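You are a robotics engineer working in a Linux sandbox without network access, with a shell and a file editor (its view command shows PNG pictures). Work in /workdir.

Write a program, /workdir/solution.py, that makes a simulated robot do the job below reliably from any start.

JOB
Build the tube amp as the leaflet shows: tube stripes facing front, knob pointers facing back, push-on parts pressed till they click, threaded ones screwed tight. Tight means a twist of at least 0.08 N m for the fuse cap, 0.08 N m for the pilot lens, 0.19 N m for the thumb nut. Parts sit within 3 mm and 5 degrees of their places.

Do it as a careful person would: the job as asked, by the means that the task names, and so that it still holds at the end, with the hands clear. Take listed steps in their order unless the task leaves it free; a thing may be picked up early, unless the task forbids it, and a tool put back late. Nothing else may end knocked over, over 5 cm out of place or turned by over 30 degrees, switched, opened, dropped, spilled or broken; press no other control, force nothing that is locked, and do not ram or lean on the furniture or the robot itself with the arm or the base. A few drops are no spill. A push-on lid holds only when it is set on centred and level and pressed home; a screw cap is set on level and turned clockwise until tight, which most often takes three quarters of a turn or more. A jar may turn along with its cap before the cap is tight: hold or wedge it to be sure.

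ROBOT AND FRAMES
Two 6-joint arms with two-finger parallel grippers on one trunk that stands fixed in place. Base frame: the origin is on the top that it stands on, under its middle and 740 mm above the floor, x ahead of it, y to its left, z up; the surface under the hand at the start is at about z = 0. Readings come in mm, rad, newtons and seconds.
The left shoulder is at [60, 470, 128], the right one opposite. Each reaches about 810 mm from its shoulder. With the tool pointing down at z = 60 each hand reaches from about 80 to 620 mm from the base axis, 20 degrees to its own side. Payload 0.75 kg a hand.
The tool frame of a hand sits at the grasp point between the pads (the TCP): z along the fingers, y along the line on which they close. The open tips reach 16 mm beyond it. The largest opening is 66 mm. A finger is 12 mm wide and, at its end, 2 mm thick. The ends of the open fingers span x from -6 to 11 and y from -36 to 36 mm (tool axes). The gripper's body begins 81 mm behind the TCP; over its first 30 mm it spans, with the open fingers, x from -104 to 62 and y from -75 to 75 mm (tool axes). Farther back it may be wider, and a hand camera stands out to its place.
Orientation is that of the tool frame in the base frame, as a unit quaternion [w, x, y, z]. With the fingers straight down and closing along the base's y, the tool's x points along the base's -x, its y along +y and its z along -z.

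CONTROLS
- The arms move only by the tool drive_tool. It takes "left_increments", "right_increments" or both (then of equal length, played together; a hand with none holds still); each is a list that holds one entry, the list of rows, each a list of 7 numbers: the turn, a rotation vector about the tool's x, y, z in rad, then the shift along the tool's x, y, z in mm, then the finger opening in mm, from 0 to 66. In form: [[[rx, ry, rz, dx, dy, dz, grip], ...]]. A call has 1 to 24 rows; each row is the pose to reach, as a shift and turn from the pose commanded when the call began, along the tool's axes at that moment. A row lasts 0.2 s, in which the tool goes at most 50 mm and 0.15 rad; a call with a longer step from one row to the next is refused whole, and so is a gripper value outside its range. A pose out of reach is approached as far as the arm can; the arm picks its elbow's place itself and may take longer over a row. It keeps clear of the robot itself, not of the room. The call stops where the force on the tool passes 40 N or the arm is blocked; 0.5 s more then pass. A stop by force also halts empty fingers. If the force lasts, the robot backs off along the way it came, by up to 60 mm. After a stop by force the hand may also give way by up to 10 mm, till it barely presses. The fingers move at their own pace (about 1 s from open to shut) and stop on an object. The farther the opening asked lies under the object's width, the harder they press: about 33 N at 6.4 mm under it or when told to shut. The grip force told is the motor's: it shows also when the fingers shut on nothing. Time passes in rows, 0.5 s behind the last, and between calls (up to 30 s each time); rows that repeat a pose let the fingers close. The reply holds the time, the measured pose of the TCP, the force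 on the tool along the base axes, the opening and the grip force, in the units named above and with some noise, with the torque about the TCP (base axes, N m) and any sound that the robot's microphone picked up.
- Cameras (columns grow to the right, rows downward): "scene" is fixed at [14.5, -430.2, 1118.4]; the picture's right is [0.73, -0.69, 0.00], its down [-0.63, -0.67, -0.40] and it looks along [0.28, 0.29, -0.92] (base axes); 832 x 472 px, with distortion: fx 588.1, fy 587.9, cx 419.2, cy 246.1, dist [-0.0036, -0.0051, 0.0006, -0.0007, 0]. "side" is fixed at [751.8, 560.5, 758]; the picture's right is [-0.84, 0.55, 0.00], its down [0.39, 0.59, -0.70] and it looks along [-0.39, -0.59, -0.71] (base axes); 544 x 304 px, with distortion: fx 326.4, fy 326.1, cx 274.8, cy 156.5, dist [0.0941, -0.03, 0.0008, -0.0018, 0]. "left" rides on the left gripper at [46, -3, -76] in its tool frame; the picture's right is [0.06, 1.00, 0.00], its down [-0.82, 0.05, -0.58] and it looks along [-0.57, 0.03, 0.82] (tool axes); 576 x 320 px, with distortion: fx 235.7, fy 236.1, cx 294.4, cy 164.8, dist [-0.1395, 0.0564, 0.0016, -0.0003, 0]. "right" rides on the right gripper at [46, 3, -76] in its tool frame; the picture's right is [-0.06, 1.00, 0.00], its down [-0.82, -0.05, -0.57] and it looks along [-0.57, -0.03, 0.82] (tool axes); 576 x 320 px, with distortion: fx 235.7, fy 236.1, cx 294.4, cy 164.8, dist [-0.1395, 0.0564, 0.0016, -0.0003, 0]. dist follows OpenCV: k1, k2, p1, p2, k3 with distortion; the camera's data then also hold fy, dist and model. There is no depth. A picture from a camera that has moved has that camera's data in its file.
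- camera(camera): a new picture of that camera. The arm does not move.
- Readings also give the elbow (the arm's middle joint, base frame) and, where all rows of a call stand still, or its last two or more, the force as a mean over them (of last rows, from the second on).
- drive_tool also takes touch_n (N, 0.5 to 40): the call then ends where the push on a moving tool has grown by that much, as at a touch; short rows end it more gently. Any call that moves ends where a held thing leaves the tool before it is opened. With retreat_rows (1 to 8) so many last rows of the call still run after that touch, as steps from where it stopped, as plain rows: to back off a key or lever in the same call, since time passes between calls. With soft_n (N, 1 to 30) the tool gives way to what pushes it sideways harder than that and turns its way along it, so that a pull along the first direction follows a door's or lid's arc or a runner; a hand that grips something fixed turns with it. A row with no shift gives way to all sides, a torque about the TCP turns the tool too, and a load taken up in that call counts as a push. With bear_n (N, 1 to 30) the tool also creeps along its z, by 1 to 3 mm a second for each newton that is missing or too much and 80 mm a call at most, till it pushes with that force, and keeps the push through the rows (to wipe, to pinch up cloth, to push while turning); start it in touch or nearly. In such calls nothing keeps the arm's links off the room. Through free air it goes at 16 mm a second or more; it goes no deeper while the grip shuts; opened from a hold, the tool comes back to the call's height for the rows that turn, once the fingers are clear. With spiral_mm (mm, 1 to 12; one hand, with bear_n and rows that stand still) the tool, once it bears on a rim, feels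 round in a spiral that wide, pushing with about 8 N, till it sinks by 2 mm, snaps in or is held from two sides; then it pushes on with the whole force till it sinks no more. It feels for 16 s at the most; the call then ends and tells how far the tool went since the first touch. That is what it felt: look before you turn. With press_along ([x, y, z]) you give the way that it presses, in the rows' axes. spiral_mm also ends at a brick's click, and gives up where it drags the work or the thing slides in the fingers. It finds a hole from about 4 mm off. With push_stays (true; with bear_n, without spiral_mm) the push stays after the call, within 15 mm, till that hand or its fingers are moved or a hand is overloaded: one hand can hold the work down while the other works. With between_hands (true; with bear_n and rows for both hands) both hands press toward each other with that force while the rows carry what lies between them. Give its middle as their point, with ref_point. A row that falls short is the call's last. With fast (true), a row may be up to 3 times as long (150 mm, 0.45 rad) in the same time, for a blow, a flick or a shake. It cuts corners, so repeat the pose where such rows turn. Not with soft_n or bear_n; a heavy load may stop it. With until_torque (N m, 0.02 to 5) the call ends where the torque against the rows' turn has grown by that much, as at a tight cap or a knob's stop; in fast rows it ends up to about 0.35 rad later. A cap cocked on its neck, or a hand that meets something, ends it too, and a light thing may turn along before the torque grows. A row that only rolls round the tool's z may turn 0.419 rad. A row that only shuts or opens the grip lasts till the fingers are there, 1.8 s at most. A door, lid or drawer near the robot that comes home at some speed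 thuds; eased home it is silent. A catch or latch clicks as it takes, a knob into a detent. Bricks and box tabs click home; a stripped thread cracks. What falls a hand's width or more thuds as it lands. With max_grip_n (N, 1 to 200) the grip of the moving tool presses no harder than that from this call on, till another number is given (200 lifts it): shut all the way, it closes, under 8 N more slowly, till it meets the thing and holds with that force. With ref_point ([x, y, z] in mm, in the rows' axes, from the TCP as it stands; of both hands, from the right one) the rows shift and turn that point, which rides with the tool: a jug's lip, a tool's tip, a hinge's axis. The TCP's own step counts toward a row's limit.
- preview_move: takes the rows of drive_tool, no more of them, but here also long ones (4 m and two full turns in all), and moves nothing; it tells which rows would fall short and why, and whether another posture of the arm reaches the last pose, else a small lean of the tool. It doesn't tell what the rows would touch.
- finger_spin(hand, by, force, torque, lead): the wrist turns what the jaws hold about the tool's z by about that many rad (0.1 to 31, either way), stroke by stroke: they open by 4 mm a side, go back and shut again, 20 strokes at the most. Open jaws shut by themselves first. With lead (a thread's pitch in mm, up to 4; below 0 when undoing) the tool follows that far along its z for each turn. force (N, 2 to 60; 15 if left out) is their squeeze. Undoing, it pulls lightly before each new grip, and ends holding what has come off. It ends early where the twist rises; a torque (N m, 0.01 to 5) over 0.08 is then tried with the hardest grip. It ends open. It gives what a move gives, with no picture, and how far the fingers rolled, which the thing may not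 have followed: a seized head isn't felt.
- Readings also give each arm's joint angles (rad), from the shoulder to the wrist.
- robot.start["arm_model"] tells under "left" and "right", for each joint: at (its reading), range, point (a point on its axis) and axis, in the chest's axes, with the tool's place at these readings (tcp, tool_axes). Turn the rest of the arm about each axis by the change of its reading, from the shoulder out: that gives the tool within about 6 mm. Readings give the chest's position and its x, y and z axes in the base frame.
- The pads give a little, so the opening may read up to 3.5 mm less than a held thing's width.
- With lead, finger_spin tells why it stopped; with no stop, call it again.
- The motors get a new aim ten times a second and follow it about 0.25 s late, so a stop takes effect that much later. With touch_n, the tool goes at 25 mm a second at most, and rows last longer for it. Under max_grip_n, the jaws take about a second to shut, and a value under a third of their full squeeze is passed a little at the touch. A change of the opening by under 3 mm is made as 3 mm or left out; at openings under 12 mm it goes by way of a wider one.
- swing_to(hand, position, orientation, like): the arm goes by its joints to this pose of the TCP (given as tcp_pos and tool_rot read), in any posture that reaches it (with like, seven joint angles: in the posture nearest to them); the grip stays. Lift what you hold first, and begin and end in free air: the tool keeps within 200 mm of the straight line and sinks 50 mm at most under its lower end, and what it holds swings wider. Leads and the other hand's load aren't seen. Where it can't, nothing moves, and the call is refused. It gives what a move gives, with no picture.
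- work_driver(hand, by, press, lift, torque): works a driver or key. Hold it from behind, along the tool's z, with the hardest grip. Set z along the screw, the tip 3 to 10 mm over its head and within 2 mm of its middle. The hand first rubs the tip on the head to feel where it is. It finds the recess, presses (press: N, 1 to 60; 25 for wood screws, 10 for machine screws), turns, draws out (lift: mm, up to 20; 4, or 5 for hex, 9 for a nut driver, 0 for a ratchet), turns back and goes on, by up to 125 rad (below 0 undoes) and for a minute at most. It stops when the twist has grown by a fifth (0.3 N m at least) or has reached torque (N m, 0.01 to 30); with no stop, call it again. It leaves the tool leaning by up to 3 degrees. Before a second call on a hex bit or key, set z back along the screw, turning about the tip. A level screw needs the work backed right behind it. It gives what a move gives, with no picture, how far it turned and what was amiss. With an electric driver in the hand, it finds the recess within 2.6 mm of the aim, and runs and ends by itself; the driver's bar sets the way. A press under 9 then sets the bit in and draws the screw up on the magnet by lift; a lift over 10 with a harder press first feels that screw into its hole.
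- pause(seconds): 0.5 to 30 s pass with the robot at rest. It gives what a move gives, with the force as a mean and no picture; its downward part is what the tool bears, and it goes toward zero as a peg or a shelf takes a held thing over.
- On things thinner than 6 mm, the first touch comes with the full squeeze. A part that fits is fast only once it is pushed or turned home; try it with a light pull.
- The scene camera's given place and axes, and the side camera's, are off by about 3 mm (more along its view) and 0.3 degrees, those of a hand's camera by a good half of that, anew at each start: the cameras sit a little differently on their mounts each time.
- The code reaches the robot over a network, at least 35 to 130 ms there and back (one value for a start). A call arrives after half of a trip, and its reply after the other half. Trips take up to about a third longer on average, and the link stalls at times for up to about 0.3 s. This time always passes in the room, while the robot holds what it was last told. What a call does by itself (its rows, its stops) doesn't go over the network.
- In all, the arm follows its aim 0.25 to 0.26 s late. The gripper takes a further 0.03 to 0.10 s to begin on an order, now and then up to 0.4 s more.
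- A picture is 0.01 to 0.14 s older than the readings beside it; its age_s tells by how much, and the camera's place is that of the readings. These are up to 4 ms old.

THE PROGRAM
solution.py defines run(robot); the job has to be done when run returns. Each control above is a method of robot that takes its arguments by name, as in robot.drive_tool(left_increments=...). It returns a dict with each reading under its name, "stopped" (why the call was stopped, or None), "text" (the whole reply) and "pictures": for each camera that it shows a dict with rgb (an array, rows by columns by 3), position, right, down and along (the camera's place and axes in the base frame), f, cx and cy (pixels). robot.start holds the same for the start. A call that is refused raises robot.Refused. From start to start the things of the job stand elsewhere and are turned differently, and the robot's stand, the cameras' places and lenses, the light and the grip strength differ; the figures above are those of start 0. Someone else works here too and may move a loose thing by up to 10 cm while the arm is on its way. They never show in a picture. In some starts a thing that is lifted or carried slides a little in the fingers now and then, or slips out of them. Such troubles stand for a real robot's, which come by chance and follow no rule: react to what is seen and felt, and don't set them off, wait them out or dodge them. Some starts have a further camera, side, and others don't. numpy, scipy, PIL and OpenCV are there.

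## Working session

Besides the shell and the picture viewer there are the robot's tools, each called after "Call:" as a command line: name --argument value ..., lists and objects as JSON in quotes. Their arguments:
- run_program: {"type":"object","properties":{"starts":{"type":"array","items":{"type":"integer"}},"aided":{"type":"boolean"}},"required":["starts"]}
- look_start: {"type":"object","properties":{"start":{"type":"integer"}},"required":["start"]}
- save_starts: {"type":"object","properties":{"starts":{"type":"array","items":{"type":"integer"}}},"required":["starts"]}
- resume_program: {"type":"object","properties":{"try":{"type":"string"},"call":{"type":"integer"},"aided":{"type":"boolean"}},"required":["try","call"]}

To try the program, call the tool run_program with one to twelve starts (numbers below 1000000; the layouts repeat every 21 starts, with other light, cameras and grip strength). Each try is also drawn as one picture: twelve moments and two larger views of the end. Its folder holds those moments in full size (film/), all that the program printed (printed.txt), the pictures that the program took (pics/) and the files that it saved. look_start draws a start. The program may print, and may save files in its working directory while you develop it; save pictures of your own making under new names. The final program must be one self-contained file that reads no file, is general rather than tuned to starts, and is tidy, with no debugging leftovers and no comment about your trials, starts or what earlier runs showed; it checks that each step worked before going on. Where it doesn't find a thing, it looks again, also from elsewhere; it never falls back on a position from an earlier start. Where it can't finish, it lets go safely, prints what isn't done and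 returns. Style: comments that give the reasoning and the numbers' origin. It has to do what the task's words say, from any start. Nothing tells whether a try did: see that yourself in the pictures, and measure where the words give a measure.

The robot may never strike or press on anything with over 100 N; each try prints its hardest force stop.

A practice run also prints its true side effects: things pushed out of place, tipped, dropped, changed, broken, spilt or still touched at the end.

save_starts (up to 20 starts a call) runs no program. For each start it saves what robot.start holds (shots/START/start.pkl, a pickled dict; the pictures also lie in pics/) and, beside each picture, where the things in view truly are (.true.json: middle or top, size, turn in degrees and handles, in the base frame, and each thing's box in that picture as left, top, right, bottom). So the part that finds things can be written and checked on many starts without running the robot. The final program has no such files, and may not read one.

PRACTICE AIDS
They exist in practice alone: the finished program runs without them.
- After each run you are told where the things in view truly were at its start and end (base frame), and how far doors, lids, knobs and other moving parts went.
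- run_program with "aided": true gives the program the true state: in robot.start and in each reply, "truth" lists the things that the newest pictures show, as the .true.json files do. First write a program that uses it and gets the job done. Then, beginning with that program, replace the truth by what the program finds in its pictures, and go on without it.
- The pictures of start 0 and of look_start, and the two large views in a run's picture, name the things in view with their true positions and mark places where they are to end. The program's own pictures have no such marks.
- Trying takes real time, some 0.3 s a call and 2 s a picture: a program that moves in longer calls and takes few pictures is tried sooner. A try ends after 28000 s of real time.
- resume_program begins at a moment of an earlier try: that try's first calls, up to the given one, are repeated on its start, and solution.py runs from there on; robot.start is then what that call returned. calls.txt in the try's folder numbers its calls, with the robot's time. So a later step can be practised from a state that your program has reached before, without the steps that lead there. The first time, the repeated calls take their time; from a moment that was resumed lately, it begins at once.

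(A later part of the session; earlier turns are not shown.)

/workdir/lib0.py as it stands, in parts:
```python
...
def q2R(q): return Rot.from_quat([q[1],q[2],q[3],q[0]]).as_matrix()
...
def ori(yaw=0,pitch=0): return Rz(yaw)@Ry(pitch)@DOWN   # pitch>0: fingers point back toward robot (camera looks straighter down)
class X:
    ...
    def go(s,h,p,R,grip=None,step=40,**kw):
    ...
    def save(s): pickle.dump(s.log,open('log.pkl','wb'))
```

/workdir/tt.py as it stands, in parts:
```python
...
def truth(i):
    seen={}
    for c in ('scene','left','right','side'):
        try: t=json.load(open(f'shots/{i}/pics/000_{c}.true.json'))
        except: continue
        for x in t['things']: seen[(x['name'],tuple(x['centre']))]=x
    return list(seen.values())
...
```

```bash
cd /workdir; ls -R runs/004_start2 | head -50; cat runs/004_start2/calls.txt | cut -c1-200 | head; python3 -c "
import cv2,numpy as np,glob
fs=sorted(glob.glob('runs/004_start2/pics/*right.png')+glob.glob('runs/004_start2/pics/*left.png'))
print(fs)
ims=[cv2.resize(cv2.imread(f),None,fx=1.5,fy=1.5,interpolation=cv2.INTER_CUBIC) for f in fs if '000_' not in f]
cv2.imwrite('v/a.png',np.vstack([np.hstack(ims[i:i+2]) for i in (0,2,4)]))
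"
```

```text
runs/004_start2:
calls.txt
film
film.png
log.pkl
pics
printed.txt
solution.py

runs/004_start2/film:
00_0s.png
01_0s.png
02_4s.png
03_4s.png
04_4s.png
05_4s.png
06_9s.png
07_9s.png
08_9s.png
09_9s.png
10_13s.png
11_13s.png

runs/004_start2/pics:
000_left.json
000_left.png
000_right.json
000_right.png
000_scene.json
000_scene.png
000_side.json
000_side.png
002_right.json
002_right.png
004_right.json
004_right.png
005_scene.json
005_scene.png
007_right.json
007_right.png
009_right.json
009_right.png
013_right.json
013_right.png
015_left.json
015_left.png
1 1.8 s drive_tool
2 2.0 s camera
3 3.4 s drive_tool
4 3.6 s camera
5 3.8 s camera
6 6.0 s drive_tool
7 6.2 s camera
8 7.2 s drive_tool
9 7.4 s camera
10 8.8 s drive_tool
['runs/004_start2/pics/000_left.png', 'runs/004_start2/pics/000_right.png', 'runs/004_start2/pics/002_right.png', 'runs/004_start2/pics/004_right.png', 'runs/004_start2/pics/007_right.png', 'runs/004_start2/pics/009_right.png', 'runs/004_start2/pics/013_right.png', 'runs/004_start2/pics/015_left.png']
```

View /workdir/v/a.png

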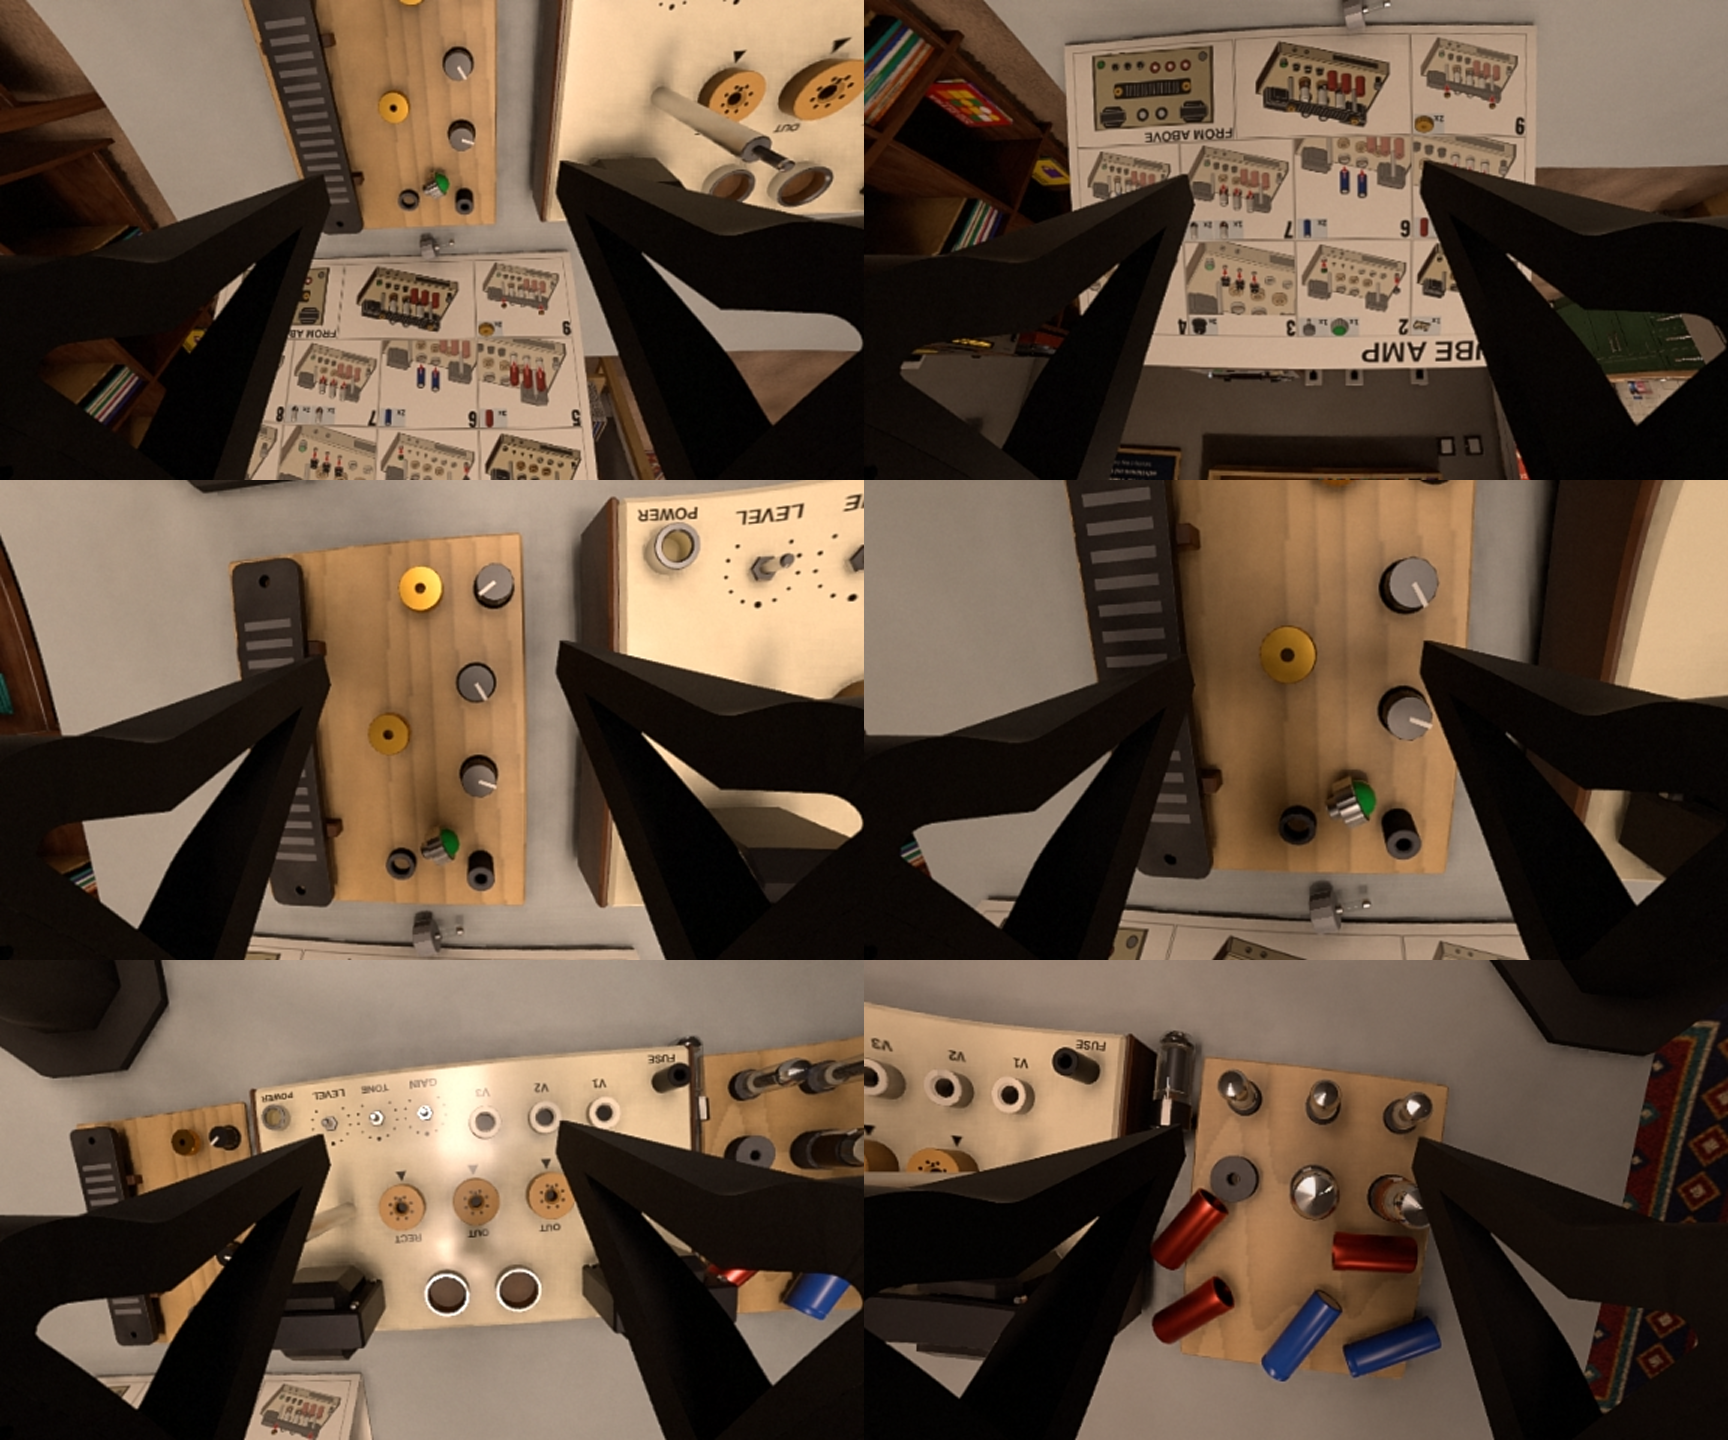

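View /workdir/runs/004_start2/film.png

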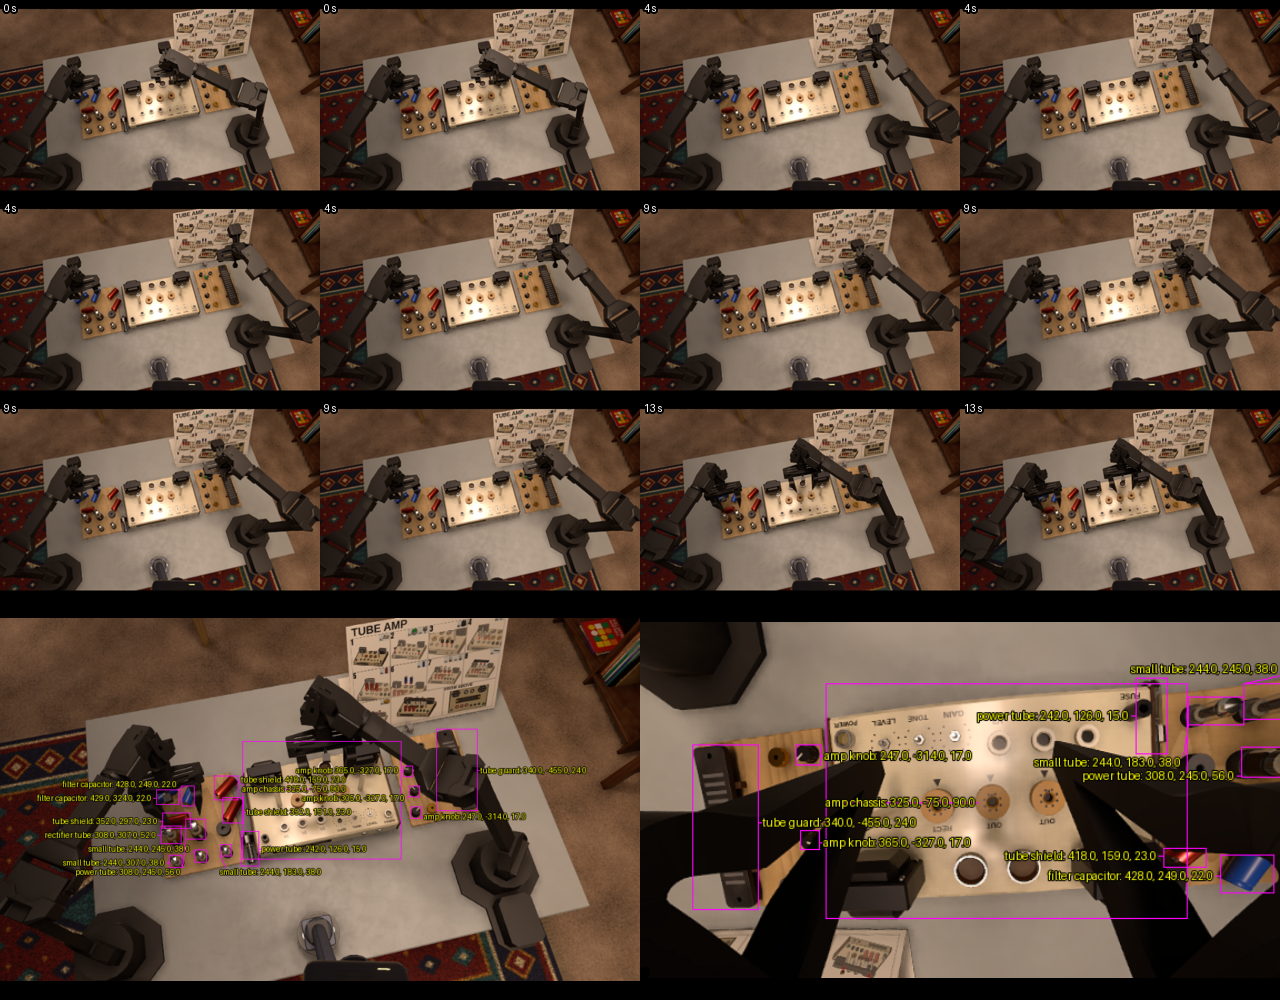

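```bash
cd /workdir
cat > kin0.py <<'EOF'
import pickle,numpy as np
from scipy.spatial.transform import Rotation as Rot
from lib0 import *
def fk(m,q):
    R=np.eye(3);t=np.zeros(3)
    pts=[]
    for i in range(7):
        a=np.array(m['axis'][i]);p=np.array(m['point'][i])
        pts.append((R@p+t,R@a))
        if not a.any(): continue
        Ri=Rot.from_rotvec(a/np.linalg.norm(a)*(q[i]-m['at'][i])).as_matrix()
        t=t+R@(p-Ri@p);R=R@Ri
    return R@np.array(m['tcp'])+t,R@np.array(m['tool_axes']).T,pts
if __name__=='__main__':
  np.set_printoptions(precision=2,suppress=True,linewidth=150)
  for st in (0,2):
    s=pickle.load(open(f'shots/{st}/start.pkl','rb'))
    for h in('left','right'):
        p,R,pts=fk(s['arm_model'][h],np.zeros(7))
        print(h,p,R.round(3).tolist())
        for a,b in pts: print('  ',a,b)
  L=pickle.load(open('runs/004_start2/log.pkl','rb'))
  for tag,c,r,last in L:
    if c=='scene':continue
    p,R,_=fk(s['arm_model'][c],last[c+'_joint angles'])
    pic=r['pictures'][c]
    Rt=q2R(last[c+'_tool_rot']);pt=np.array(last[c+'_tcp_pos'])
    print(tag,p+s['chest position']-pt,np.degrees(Rot.from_matrix(R@Rt.T).as_rotvec()),Rt.T@(pic['position']-pt),(Rt.T@np.array([pic['right'],pic['down'],pic['along']]).T).T.round(3).tolist())
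  print(L[3][2]['truth'])
EOF
python3 kin0.py
```

```text
left [119.56 469.98 799.72] [[1.0, 0.001, -0.001], [-0.001, 1.0, 0.0], [0.001, -0.0, 1.0]]
   [ 60. 470. -48.] [ 0.  0. -1.]
   [ 60. 470.   0.] [-0.  1.  0.]
   [ 60. 470.   0.] [0. 0. 0.]
   [119.58 469.97 300.06] [-0.  1. -0.]
   [119.6  469.97 500.  ] [ 0. -0. -1.]
   [119.66 469.99 600.01] [-0.  1. -0.]
   [119.65 469.95 704.72] [-0. -0. -1.]
right [ 119.58 -470.04  799.77] [[1.0, -0.001, -0.001], [0.001, 1.0, 0.0], [0.001, 0.0, 1.0]]
   [  60. -470.  -48.] [0. 0. 1.]
   [  60. -470.   -0.] [-0.  1.  0.]
   [  60. -470.    0.] [0. 0. 0.]
   [ 119.51 -469.97  299.98] [-0.  1. -0.]
   [ 119.53 -470.01  500.  ] [-0. -0.  1.]
   [ 119.56 -469.99  600.05] [-0.  1.  0.]
   [ 119.61 -470.05  704.76] [-0.  0.  1.]
left [119.58 469.98 799.76] [[1.0, 0.001, -0.001], [-0.001, 1.0, -0.0], [0.001, 0.0, 1.0]]
   [ 60. 470. -48.] [ 0.  0. -1.]
   [ 60. 470.  -0.] [-0.  1.  0.]
   [ 60. 470.  -0.] [0. 0. 0.]
   [119.62 470.   299.99] [-0.  1. -0.]
   [119.56 470.02 499.97] [-0.  0. -1.]
   [119.57 469.96 599.95] [0. 1. 0.]
   [119.6  470.   704.76] [-0.  0. -1.]
right [ 119.47 -470.09  799.81] [[1.0, -0.001, -0.001], [0.001, 1.0, 0.0], [0.001, -0.0, 1.0]]
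   [  60. -470.  -48.] [0. 0. 1.]
   [  60. -470.    0.] [0. 1. 0.]
   [  60. -470.    0.] [0. 0. 0.]
   [ 119.61 -470.01  300.06] [ 0.  1. -0.]
   [ 119.58 -470.    500.03] [0. 0. 1.]
   [ 119.57 -470.06  600.  ] [ 0.  1. -0.]
   [ 119.5  -470.    704.81] [-0.  0.  1.]
leaf0 [ 0.1  -0.13  0.25] [-0.02 -0.18 -0.04] [ 46.46   1.31 -75.92] [[-0.06, 0.998, 0.002], [-0.817, -0.048, -0.575], [-0.574, -0.036, 0.818]]
leaf1 [ 0.11 -0.03 -0.19] [ 0.02 -0.04 -0.1 ] [ 46.1    1.51 -74.93] [[-0.057, 0.998, 0.002], [-0.814, -0.045, -0.579], [-0.578, -0.034, 0.816]]
board [-0.26 -0.32 -0.64] [0.05 0.1  0.09] [ 45.92   2.39 -75.97] [[-0.06, 0.998, 0.001], [-0.82, -0.048, -0.571], [-0.57, -0.035, 0.821]]
board2 [-0.14 -0.23 -0.18] [-0.01 -0.06 -0.14] [ 45.07   1.81 -75.39] [[-0.062, 0.998, 0.001], [-0.816, -0.05, -0.576], [-0.575, -0.036, 0.817]]
chassis [-0.26  0.24 -0.19] [ 0.02 -0.01  0.08] [ 46.3    2.41 -76.58] [[-0.059, 0.998, 0.001], [-0.817, -0.048, -0.574], [-0.573, -0.035, 0.819]]
tubes [-0.05  0.02 -0.26] [0.01 0.01 0.07] [ 45.98  -3.21 -75.82] [[0.059, 0.998, 0.0], [-0.819, 0.049, -0.572], [-0.571, 0.034, 0.82]]
[{'name': 'amp chassis', 'centre': [325.0, -75.0, 90.0], 'size': [368.0, 222.0, 180.0], 'yaw': -90.0, 'tilt': 0, 'foot_top_z': [0.0, 180.0]}, {'name': 'tube guard', 'centre': [340.0, -455.0, 24.0], 'size': [236.0, 46.0, 8.0], 'yaw': 0.0, 'tilt': 0, 'foot_top_z': [20.0, 28.0]}, {'name': 'small tube', 'centre': [244.0, 307.0, 38.0], 'size': [21.0, 21.0, 55.0], 'yaw': -90.0, 'tilt': 0, 'foot_top_z': [10.0, 65.0]}, {'name': 'tube shield', 'centre': [418.0, 159.0, 23.0], 'size': [30.0, 30.0, 62.0], 'yaw': -138.0, 'tilt': 91, 'foot_top_z': [4.0, 42.0]}, {'name': 'small tube', 'centre': [244.0, 245.0, 38.0], 'size': [21.0, 21.0, 55.0], 'yaw': -90.0, 'tilt': 0, 'foot_top_z':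 [10.0, 65.0]}, {'name': 'tube shield', 'centre': [352.0, 297.0, 23.0], 'size': [30.0, 30.0, 62.0], 'yaw': -177.0, 'tilt': 90, 'foot_top_z': [2.0, 45.0]}, {'name': 'small tube', 'centre': [244.0, 183.0, 38.0], 'size': [21.0, 21.0, 55.0], 'yaw': -90.0, 'tilt': 0, 'foot_top_z': [10.0, 65.0]}, {'name': 'tube shield', 'centre': [352.0, 151.0, 23.0], 'size': [30.0, 30.0, 62.0], 'yaw': -123.0, 'tilt': 91, 'foot_top_z': [4.0, 42.0]}, {'name': 'power tube', 'centre': [308.0, 245.0, 56.0], 'size': [32.0, 32.0, 92.0], 'yaw': -65.0, 'tilt': 0, 'foot_top_z': [10.0, 102.0]}, {'name': 'power tube', 'centre': [242.0, 126.0, 15.0], 'size': [32.0, 32.0, 92.0], 'yaw': 91.0, 'tilt': 92, 'foot_top_z': [-4.0, 35.0]}, {'name': 'rectifier tube', 'centre': [308.0, 307.0, 52.0], 'size': [32.0, 32.0, 84.0], 'yaw': -75.0, 'tilt': 0, 'foot_top_z': [10.0, 94.0]}, {'name': 'filter capacitor', 'centre': [428.0, 249.0, 22.0], 'size': [28.0, 28.0, 76.0], 'yaw': -120.0, 'tilt': 90, 'foot_top_z': [7.0, 37.0]}, {'name': 'filter capacitor', 'centre': [429.0, 324.0, 22.0], 'size': [28.0, 28.0, 76.0], 'yaw': -155.0, 'tilt': 90, 'foot_top_z': [6.0, 38.0]}, {'name': 'amp knob', 'centre': [247.0, -314.0, 17.0], 'size': [22.0, 22.0, 18.0], 'yaw': -143.0, 'tilt': 0, 'foot_top_z': [8.0, 26.0]}, {'name': 'amp knob', 'centre': [305.0, -327.0, 17.0], 'size': [22.0, 22.0, 18.0], 'yaw': -60.0, 'tilt': 0, 'foot_top_z': [8.0, 26.0]}, {'name': 'amp knob', 'centre': [365.0, -327.0, 17.0], 'size': [22.0, 22.0, 18.0], 'yaw': -20.0, 'tilt': 0, 'foot_top_z': [8.0, 26.0]}]
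```

```bash
cd /workdir
cat >> lib0.py <<'EOF'
SH={'left':np.array([60,470,128.]),'right':np.array([60,-470,128.])}
LU=np.hypot(59.55,300);AU=np.arctan2(59.55,300)
def ik(h,p,R):
    W=np.array(p,float)-199.8*R[:,2]-SH[h]
    a=np.arctan2(W[1],W[0]);r=np.hypot(W[0],W[1]);d=np.hypot(r,W[2])
    c=(LU**2+d*d-300**2)/(2*LU*d)
    if abs(c)>1:return None
    q2=np.arctan2(r,W[2])-np.arccos(c)-AU
    q4=np.pi-np.arccos((LU**2+300**2-d*d)/(2*LU*300))+AU
    M=(Rot.from_euler('ZY',[a,q2+q4]).as_matrix()).T@R
    e=Rot.from_matrix(M).as_euler('ZYZ')
    s=-1 if h=='left' else 1
    return np.array([s*a,q2,0,q4,s*e[0],e[1],s*e[2]])
CAM={'right':(np.array([46,3,-76.]),np.array([[-0.059,0.998,0.001],[-0.817,-0.048,-0.574],[-0.573,-0.035,0.819]]).T),
     'left':(np.array([46,-3,-76.]),np.array([[0.059,0.998,0.0],[-0.817,0.048,-0.574],[-0.573,0.035,0.819]]).T)}
def aim(h,target,dist,R,up=0):
    """TCP position such that the camera looks at target from dist (up: image px/f upward offset)"""
    c,Rc=CAM[h]; v=Rc@np.array([0,-up,1]); v/=np.linalg.norm(v)
    return np.array(target,float)-R@(v*dist)-R@c
EOF
cat > body.py <<'EOF'
def go2(x,h,p,R):
    q=ik(h,p,R)
    if q is None or q[3]<0.45 or abs(q[6])>2.9 or q[5]>2.15: print('skip',np.round(p),None if q is None else q.round(2)); return False
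    x.go(h,p,R); 
    x.last=x.r.pause(seconds=0.5)
    return True
def run(robot):
    x=X(robot)
    x.go('left',[250,400,300],ori(0,0))
    # leaflet
    for y in (-280,-400,-520):
        for zz,xx in ((60,545),(170,600)):
            R=ori(0,-15)
            p=aim('right',[xx,y,zz],190,R,0.25)
            if go2(x,'right',p,R): x.pic('right','leaf')
    x.go('right',[330,-300,260],ori(0,0))
    for yaw in (0,50,100,50,0,-50):
      for pitch in (25,-5):
        for tgt in ([325,-190,50],[325,-75,50],[325,30,50]):
            R=ori(yaw,pitch)
            p=aim('right',tgt,260,R,0.2)
            p[2]=max(p[2],215)
            if go2(x,'right',p,R): x.pic('right','chassis')
    x.go('right',[250,-400,300],ori(0,0))
    x.pic('scene','sc');x.pic('side','sc')
    for yaw in (0,-50,-100):
      for pitch in (25,-5):
        for tgt in ([325,40,50],[325,-60,50]):
            R=ori(yaw,pitch)
            p=aim('left',tgt,260,R,0.2)
            p[2]=max(p[2],215)
            if go2(x,'left',p,R): x.pic('left','chassis')
    x.save()
EOF
cat lib0.py body.py > solution.py; python3 -c "
from lib0 import *
print(ik('right',[300.9, -327.9, 248.3],q2R([-0.003, 0.001, 1.0, 0.002])))
print(ik('left',[341.1, 242.2, 247.5],q2R([-0.004, 0.001, 1.0, 0.003])))
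for y in (-280,-400,-520):
        for zz,xx in ((60,545),(170,600)):
            R=ori(0,-15)
            print(aim('right',[xx,y,zz],190,R,0.25))
import pickle,cv2
s=pickle.load(open('shots/0/start.pkl','rb'))['pictures']['scene']
def bp(u,v,z):
    d=s['right']*(u-s['cx'])/s['f']+s['down']*(v-s['cy'])/s['f']+s['along']; return s['position']+d*(z-s['position'][2])/d[2]
print(bp(520,240,0),bp(686,389,0))
for z in (200,230,260): print(bp(603,124,z),bp(815,290,z))
"
```

```text
[ 0.52830799 -0.25915006  0.          1.78041902  0.00649121  1.62348181
  0.53063959]
[6.80842294e-01 1.65285283e-02 0.00000000e+00 1.48649855e+00
 3.64423894e-04 1.64855888e+00 6.78868789e-01]
[ 497.55155311 -278.76129863  152.24297934]
[ 552.55155311 -278.76129863  262.24297934]
[ 497.55155311 -398.76129863  152.24297934]
[ 552.55155311 -398.76129863  262.24297934]
[ 497.55155311 -518.76129863  152.24297934]
[ 552.55155311 -518.76129863  262.24297934]
[ 514.88815306 -207.10682944    0.        ] [ 515.12578637 -629.63058601    0.        ]
[ 714.81952783 -191.65456277  200.        ] [ 712.7429321  -643.27832608  200.        ]
[ 691.94323663 -199.44676999  230.        ] [ 689.93447395 -636.31801491  230.        ]
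[ 669.06694544 -207.23897722  260.        ] [ 667.12601581 -629.35770374  260.        ]
```

```bash
cd /workdir; python3 - <<'EOF'
s=open('body.py').read()
s=s.replace("for y in (-280,-400,-520):","for y in (-310,-420,-530):").replace("((60,545),(170,600))","((70,556),(180,620))").replace("[xx,y,zz],190,R,0.25","[xx,y,zz],165,R,0.25")
open('body.py','w').write(s)
EOF
cat lib0.py body.py > solution.py
```

```text
(no output)
```

Call:
run_program --starts '[2]'

```text
start 2: the program ran to its end; ended at 104 s after 104 calls; force stops 0; side effects: none; picture: runs/005_start2/film.png
truly, at the start (base frame, mm): amp chassis middle [325.0, -75.0, 90.0], turned -90.0 degrees; tube guard middle [340.0, -455.0, 24.0], turned 0.0 degrees; small tube middle [244.0, 307.0, 38.0], turned -90.0 degrees; tube shield middle [418.0, 159.0, 23.0], turned -138.0 degrees; small tube middle [244.0, 245.0, 38.0], turned -90.0 degrees; tube shield middle [352.0, 297.0, 23.0], turned -177.0 degrees; small tube middle [244.0, 183.0, 38.0], turned -90.0 degrees; tube shield middle [352.0, 151.0, 23.0], turned -123.0 degrees; power tube middle [308.0, 245.0, 56.0], turned -65.0 degrees; power tube middle [242.0, 126.0, 15.0], turned 91.0 degrees; rectifier tube middle [308.0, 307.0, 52.0], turned -75.0 degrees; filter capacitor middle [428.0, 249.0, 22.0], turned -120.0 degrees; filter capacitor middle [429.0, 324.0, 22.0], turned -155.0 degrees; amp knob middle [247.0, -314.0, 17.0], turned -143.0 degrees; amp knob middle [305.0, -327.0, 17.0], turned -60.0 degrees; amp knob middle [365.0, -327.0, 17.0], turned -20.0 degrees
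truly, at the end (base frame, mm): amp chassis middle [325.0, -75.0, 90.0], turned -90.0 degrees; tube guard middle [340.0, -455.0, 24.0], turned 0.0 degrees; small tube middle [244.0, 307.0, 38.0], turned -90.0 degrees; tube shield middle [418.0, 159.0, 23.0], turned -138.0 degrees; small tube middle [244.0, 245.0, 38.0], turned -90.0 degrees; tube shield middle [352.0, 297.0, 23.0], turned -177.0 degrees; small tube middle [244.0, 183.0, 38.0], turned -90.0 degrees; tube shield middle [352.0, 151.0, 23.0], turned -123.0 degrees; power tube middle [308.0, 245.0, 56.0], turned -65.0 degrees; power tube middle [242.0, 126.0, 15.0], turned 91.0 degrees; rectifier tube middle [308.0, 307.0, 52.0], turned -75.0 degrees; filter capacitor middle [428.0, 249.0, 22.0], turned -120.0 degrees; filter capacitor middle [429.0, 324.0, 22.0], turned -155.0 degrees; amp knob middle [247.0, -314.0, 17.0], turned -143.0 degrees; amp knob middle [305.0, -327.0, 17.0], turned -60.0 degrees; amp knob middle [365.0, -327.0, 17.0], turned -20.0 degrees
1.1] rot err [ 0.1 -0.1 -0.3] F [4.8, 6.2, 3.2] None [] 1.18
pic 18 right chassis 0.55
go right [ 276. -128.  215.] -> [ 274.2 -133.2  221.4] rot err [ 0.8 -0.7  0.1] F [-5.0, -7.2, -5.1] None [] 0.99
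pic 19 right chassis 0.5
go right [276. -23. 215.] -> [275.8 -24.1 214.3] rot err [-0.2  0.1 -0.2] F [-5.1, -12.5, -7.3] None [] 1.02
pic 20 right chassis 0.54
go right [ 341. -187.  222.] -> [ 344.3 -182.1  209.9] rot err [-0.8  0.9  0.3] F [9.9, 9.0, 2.2] None [] 1.94
pic 21 right chassis 0.47
skip [341. -72. 222.] None
skip [341.  33. 222.] None
go right [ 253. -187.  215.] -> [ 252.5 -187.6  219.8] rot err [-0.2  0.1 -0.6] F [4.4, 7.6, 3.8] None [] 1.07
pic 22 right chassis 0.5
go right [253. -72. 215.] -> [251.2 -76.8 222.2] rot err [ 0.7 -0.8 -0.1] F [-4.1, -9.5, -5.6] None [] 0.98
pic 23 right chassis 0.54
skip [253.  33. 215.] [ 1.24  0.83  0.    0.3  -0.09  1.98  1.2 ]
go right [ 338. -200.  222.] -> [ 341.  -195.1  211.5] rot err [-0.4  0.7  0.5] F [9.4, 5.9, 1.5] None [] 1.61
pic 24 right chassis 0.56
go right [338. -85. 222.] -> [334.2 -88.7 230.4] rot err [ 0.4 -0.8 -0.2] F [-8.4, -7.5, -6.1] None [] 0.99
pic 25 right chassis 0.53
skip [338.  20. 222.] [0.91 0.88 0.   0.25 0.45 1.88 1.95]
go right [ 281. -132.  215.] -> [ 284.4 -126.5  206.3] rot err [-0.9  1.   0.2] F [5.7, 9.8, 1.0] None [] 1.03
pic 26 right chassis 0.47
go right [281. -17. 215.] -> [278.5 -23.  225.7] rot err [ 0.8 -0.6  0.1] F [-6.0, -13.8, -7.2] None [] 0.93
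pic 27 right chassis 0.47
skip [281.  88. 215.] None
go right [ 250 -400  300] -> [ 251.  -398.8  297.5] rot err [0.5 0.  0. ] F [6.2, 3.0, 3.7] None [] 2.11
pic 28 scene sc 0.74
pic 29 side sc 0.43
skip [341.  37. 222.] None
skip [341. -63. 222.] None
go left [253.  37. 215.] -> [252.1  39.4 213.2] rot err [ 0.4 -0.  -0.2] F [-5.1, 11.2, -5.6] None [] 1.98
pic 30 left chassis 0.48
skip [253. -63. 215.] None
skip [332.  26. 222.] None
skip [332. -74. 222.] None
go left [276.  93. 215.] -> [276.5  89.5 204.5] rot err [1.8 0.2 0.1] F [5.5, -11.4, 4.1] None [] 1.45
pic 31 left chassis 0.52
go left [276.  -7. 215.] -> [275.7  -1.9 227.7] rot err [-1.4 -0.8 -0. ] F [-6.0, 14.1, -7.1] None [] 0.98
pic 32 left chassis 0.62
skip [319.  25. 222.] None
skip [319. -75. 222.] None
go left [334. 112. 215.] -> [334.7 107.9 203.4] rot err [1.5 1.1 0.3] F [8.9, -9.9, 4.0] None [] 1.64
pic 33 left chassis 0.7
go left [334.  12. 215.] -> [332.4  15.2 229.6] rot err [-1.3 -0.7 -0.2] F [-0.4, 0.7, 0.5] None [] 1.15
pic 34 left chassis 0.63
```

```bash
cd /workdir; cat > sheet.py <<'EOF'
import cv2,numpy as np
def sheet(ims,cols,fn,scale=1,labels=None):
    ims=[cv2.resize(i,None,fx=scale,fy=scale,interpolation=cv2.INTER_CUBIC if scale>1 else cv2.INTER_AREA) for i in ims]
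    h=max(i.shape[0] for i in ims);w=max(i.shape[1] for i in ims)
    rows=(len(ims)+cols-1)//cols
    out=np.zeros((rows*h,cols*w,3),np.uint8)
    for k,i in enumerate(ims):
        i=np.ascontiguousarray(i)
        if labels is not None: cv2.putText(i,str(labels[k]),(4,16),0,0.55,(0,0,0),3);cv2.putText(i,str(labels[k]),(4,16),0,0.55,(0,255,255),1)
        out[k//cols*h:k//cols*h+i.shape[0],k%cols*w:k%cols*w+i.shape[1]]=i
    cv2.imwrite(fn,out)
EOF
python3 -c "
import pickle,cv2,numpy as np
from sheet import sheet
L=pickle.load(open('runs/005_start2/log.pkl','rb'))
ims=[r['pictures'][c]['rgb'][::-1,::-1,::-1][70:,110:470] for t,c,r,l in L if t=='leaf']
print(len(ims))
sheet(ims,2,'v/a.png',2.2)
"
```

```text
6
```

View /workdir/v/a.png

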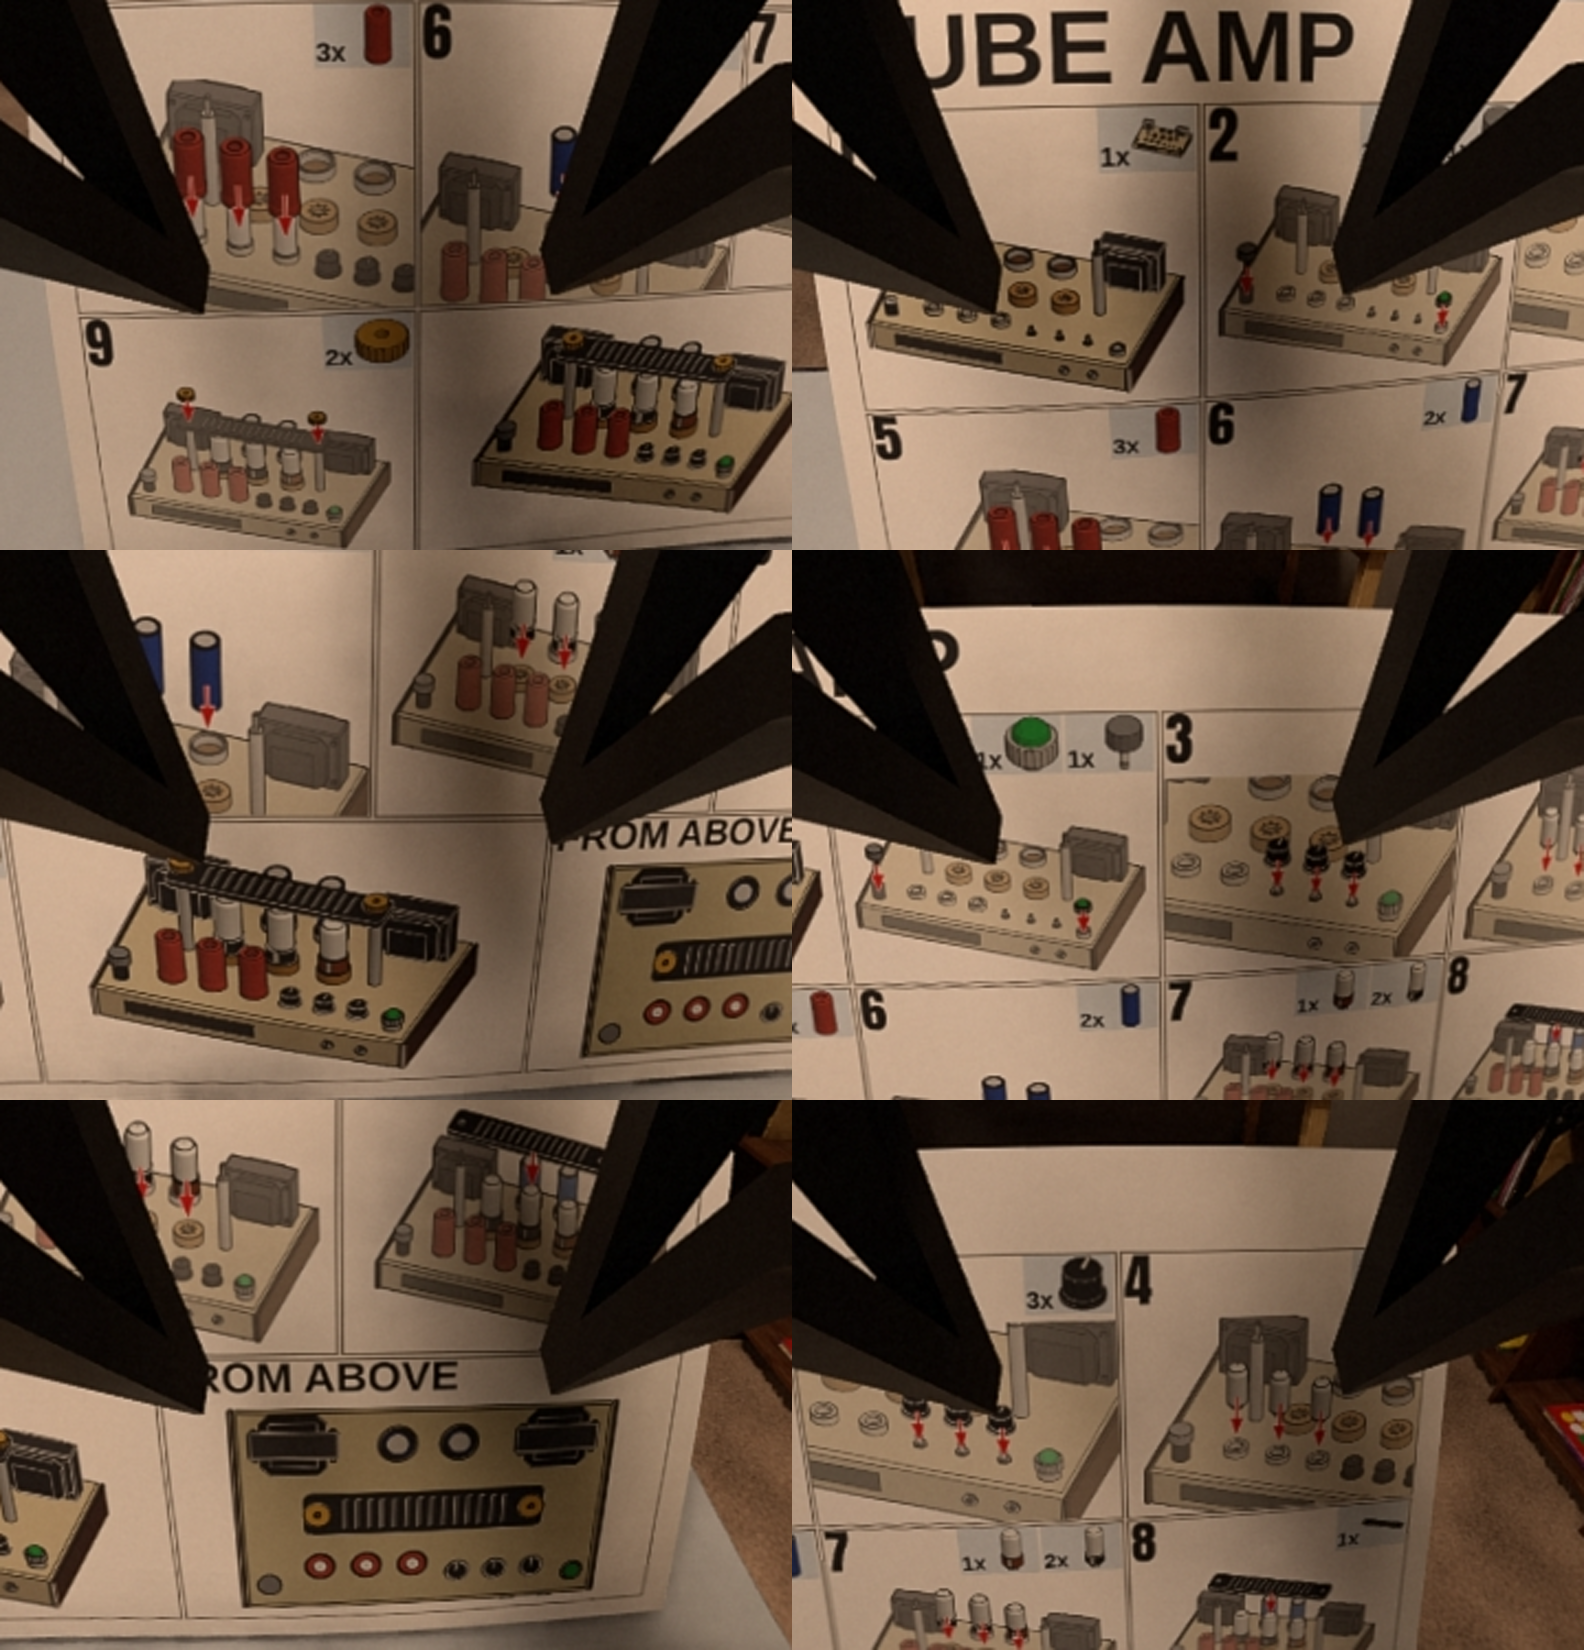

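```bash
cd /workdir; python3 -c "
import pickle,cv2,numpy as np
from sheet import sheet
L=pickle.load(open('runs/005_start2/log.pkl','rb'))
ids=[i for i,(t,c,r,l) in enumerate(L) if t=='chassis']
print(ids)
ids=[6,8,9,11,12,14,16,17,24,26,30,32,33,34,23]
sheet([L[i][2]['pictures'][L[i][1]]['rgb'][:,:,::-1] for i in ids],3,'v/a.png',1,ids)
"
```

```text
[6, 7, 8, 9, 10, 11, 12, 13, 14, 15, 16, 17, 18, 19, 20, 21, 22, 23, 24, 25, 26, 27, 30, 31, 32, 33, 34]
```

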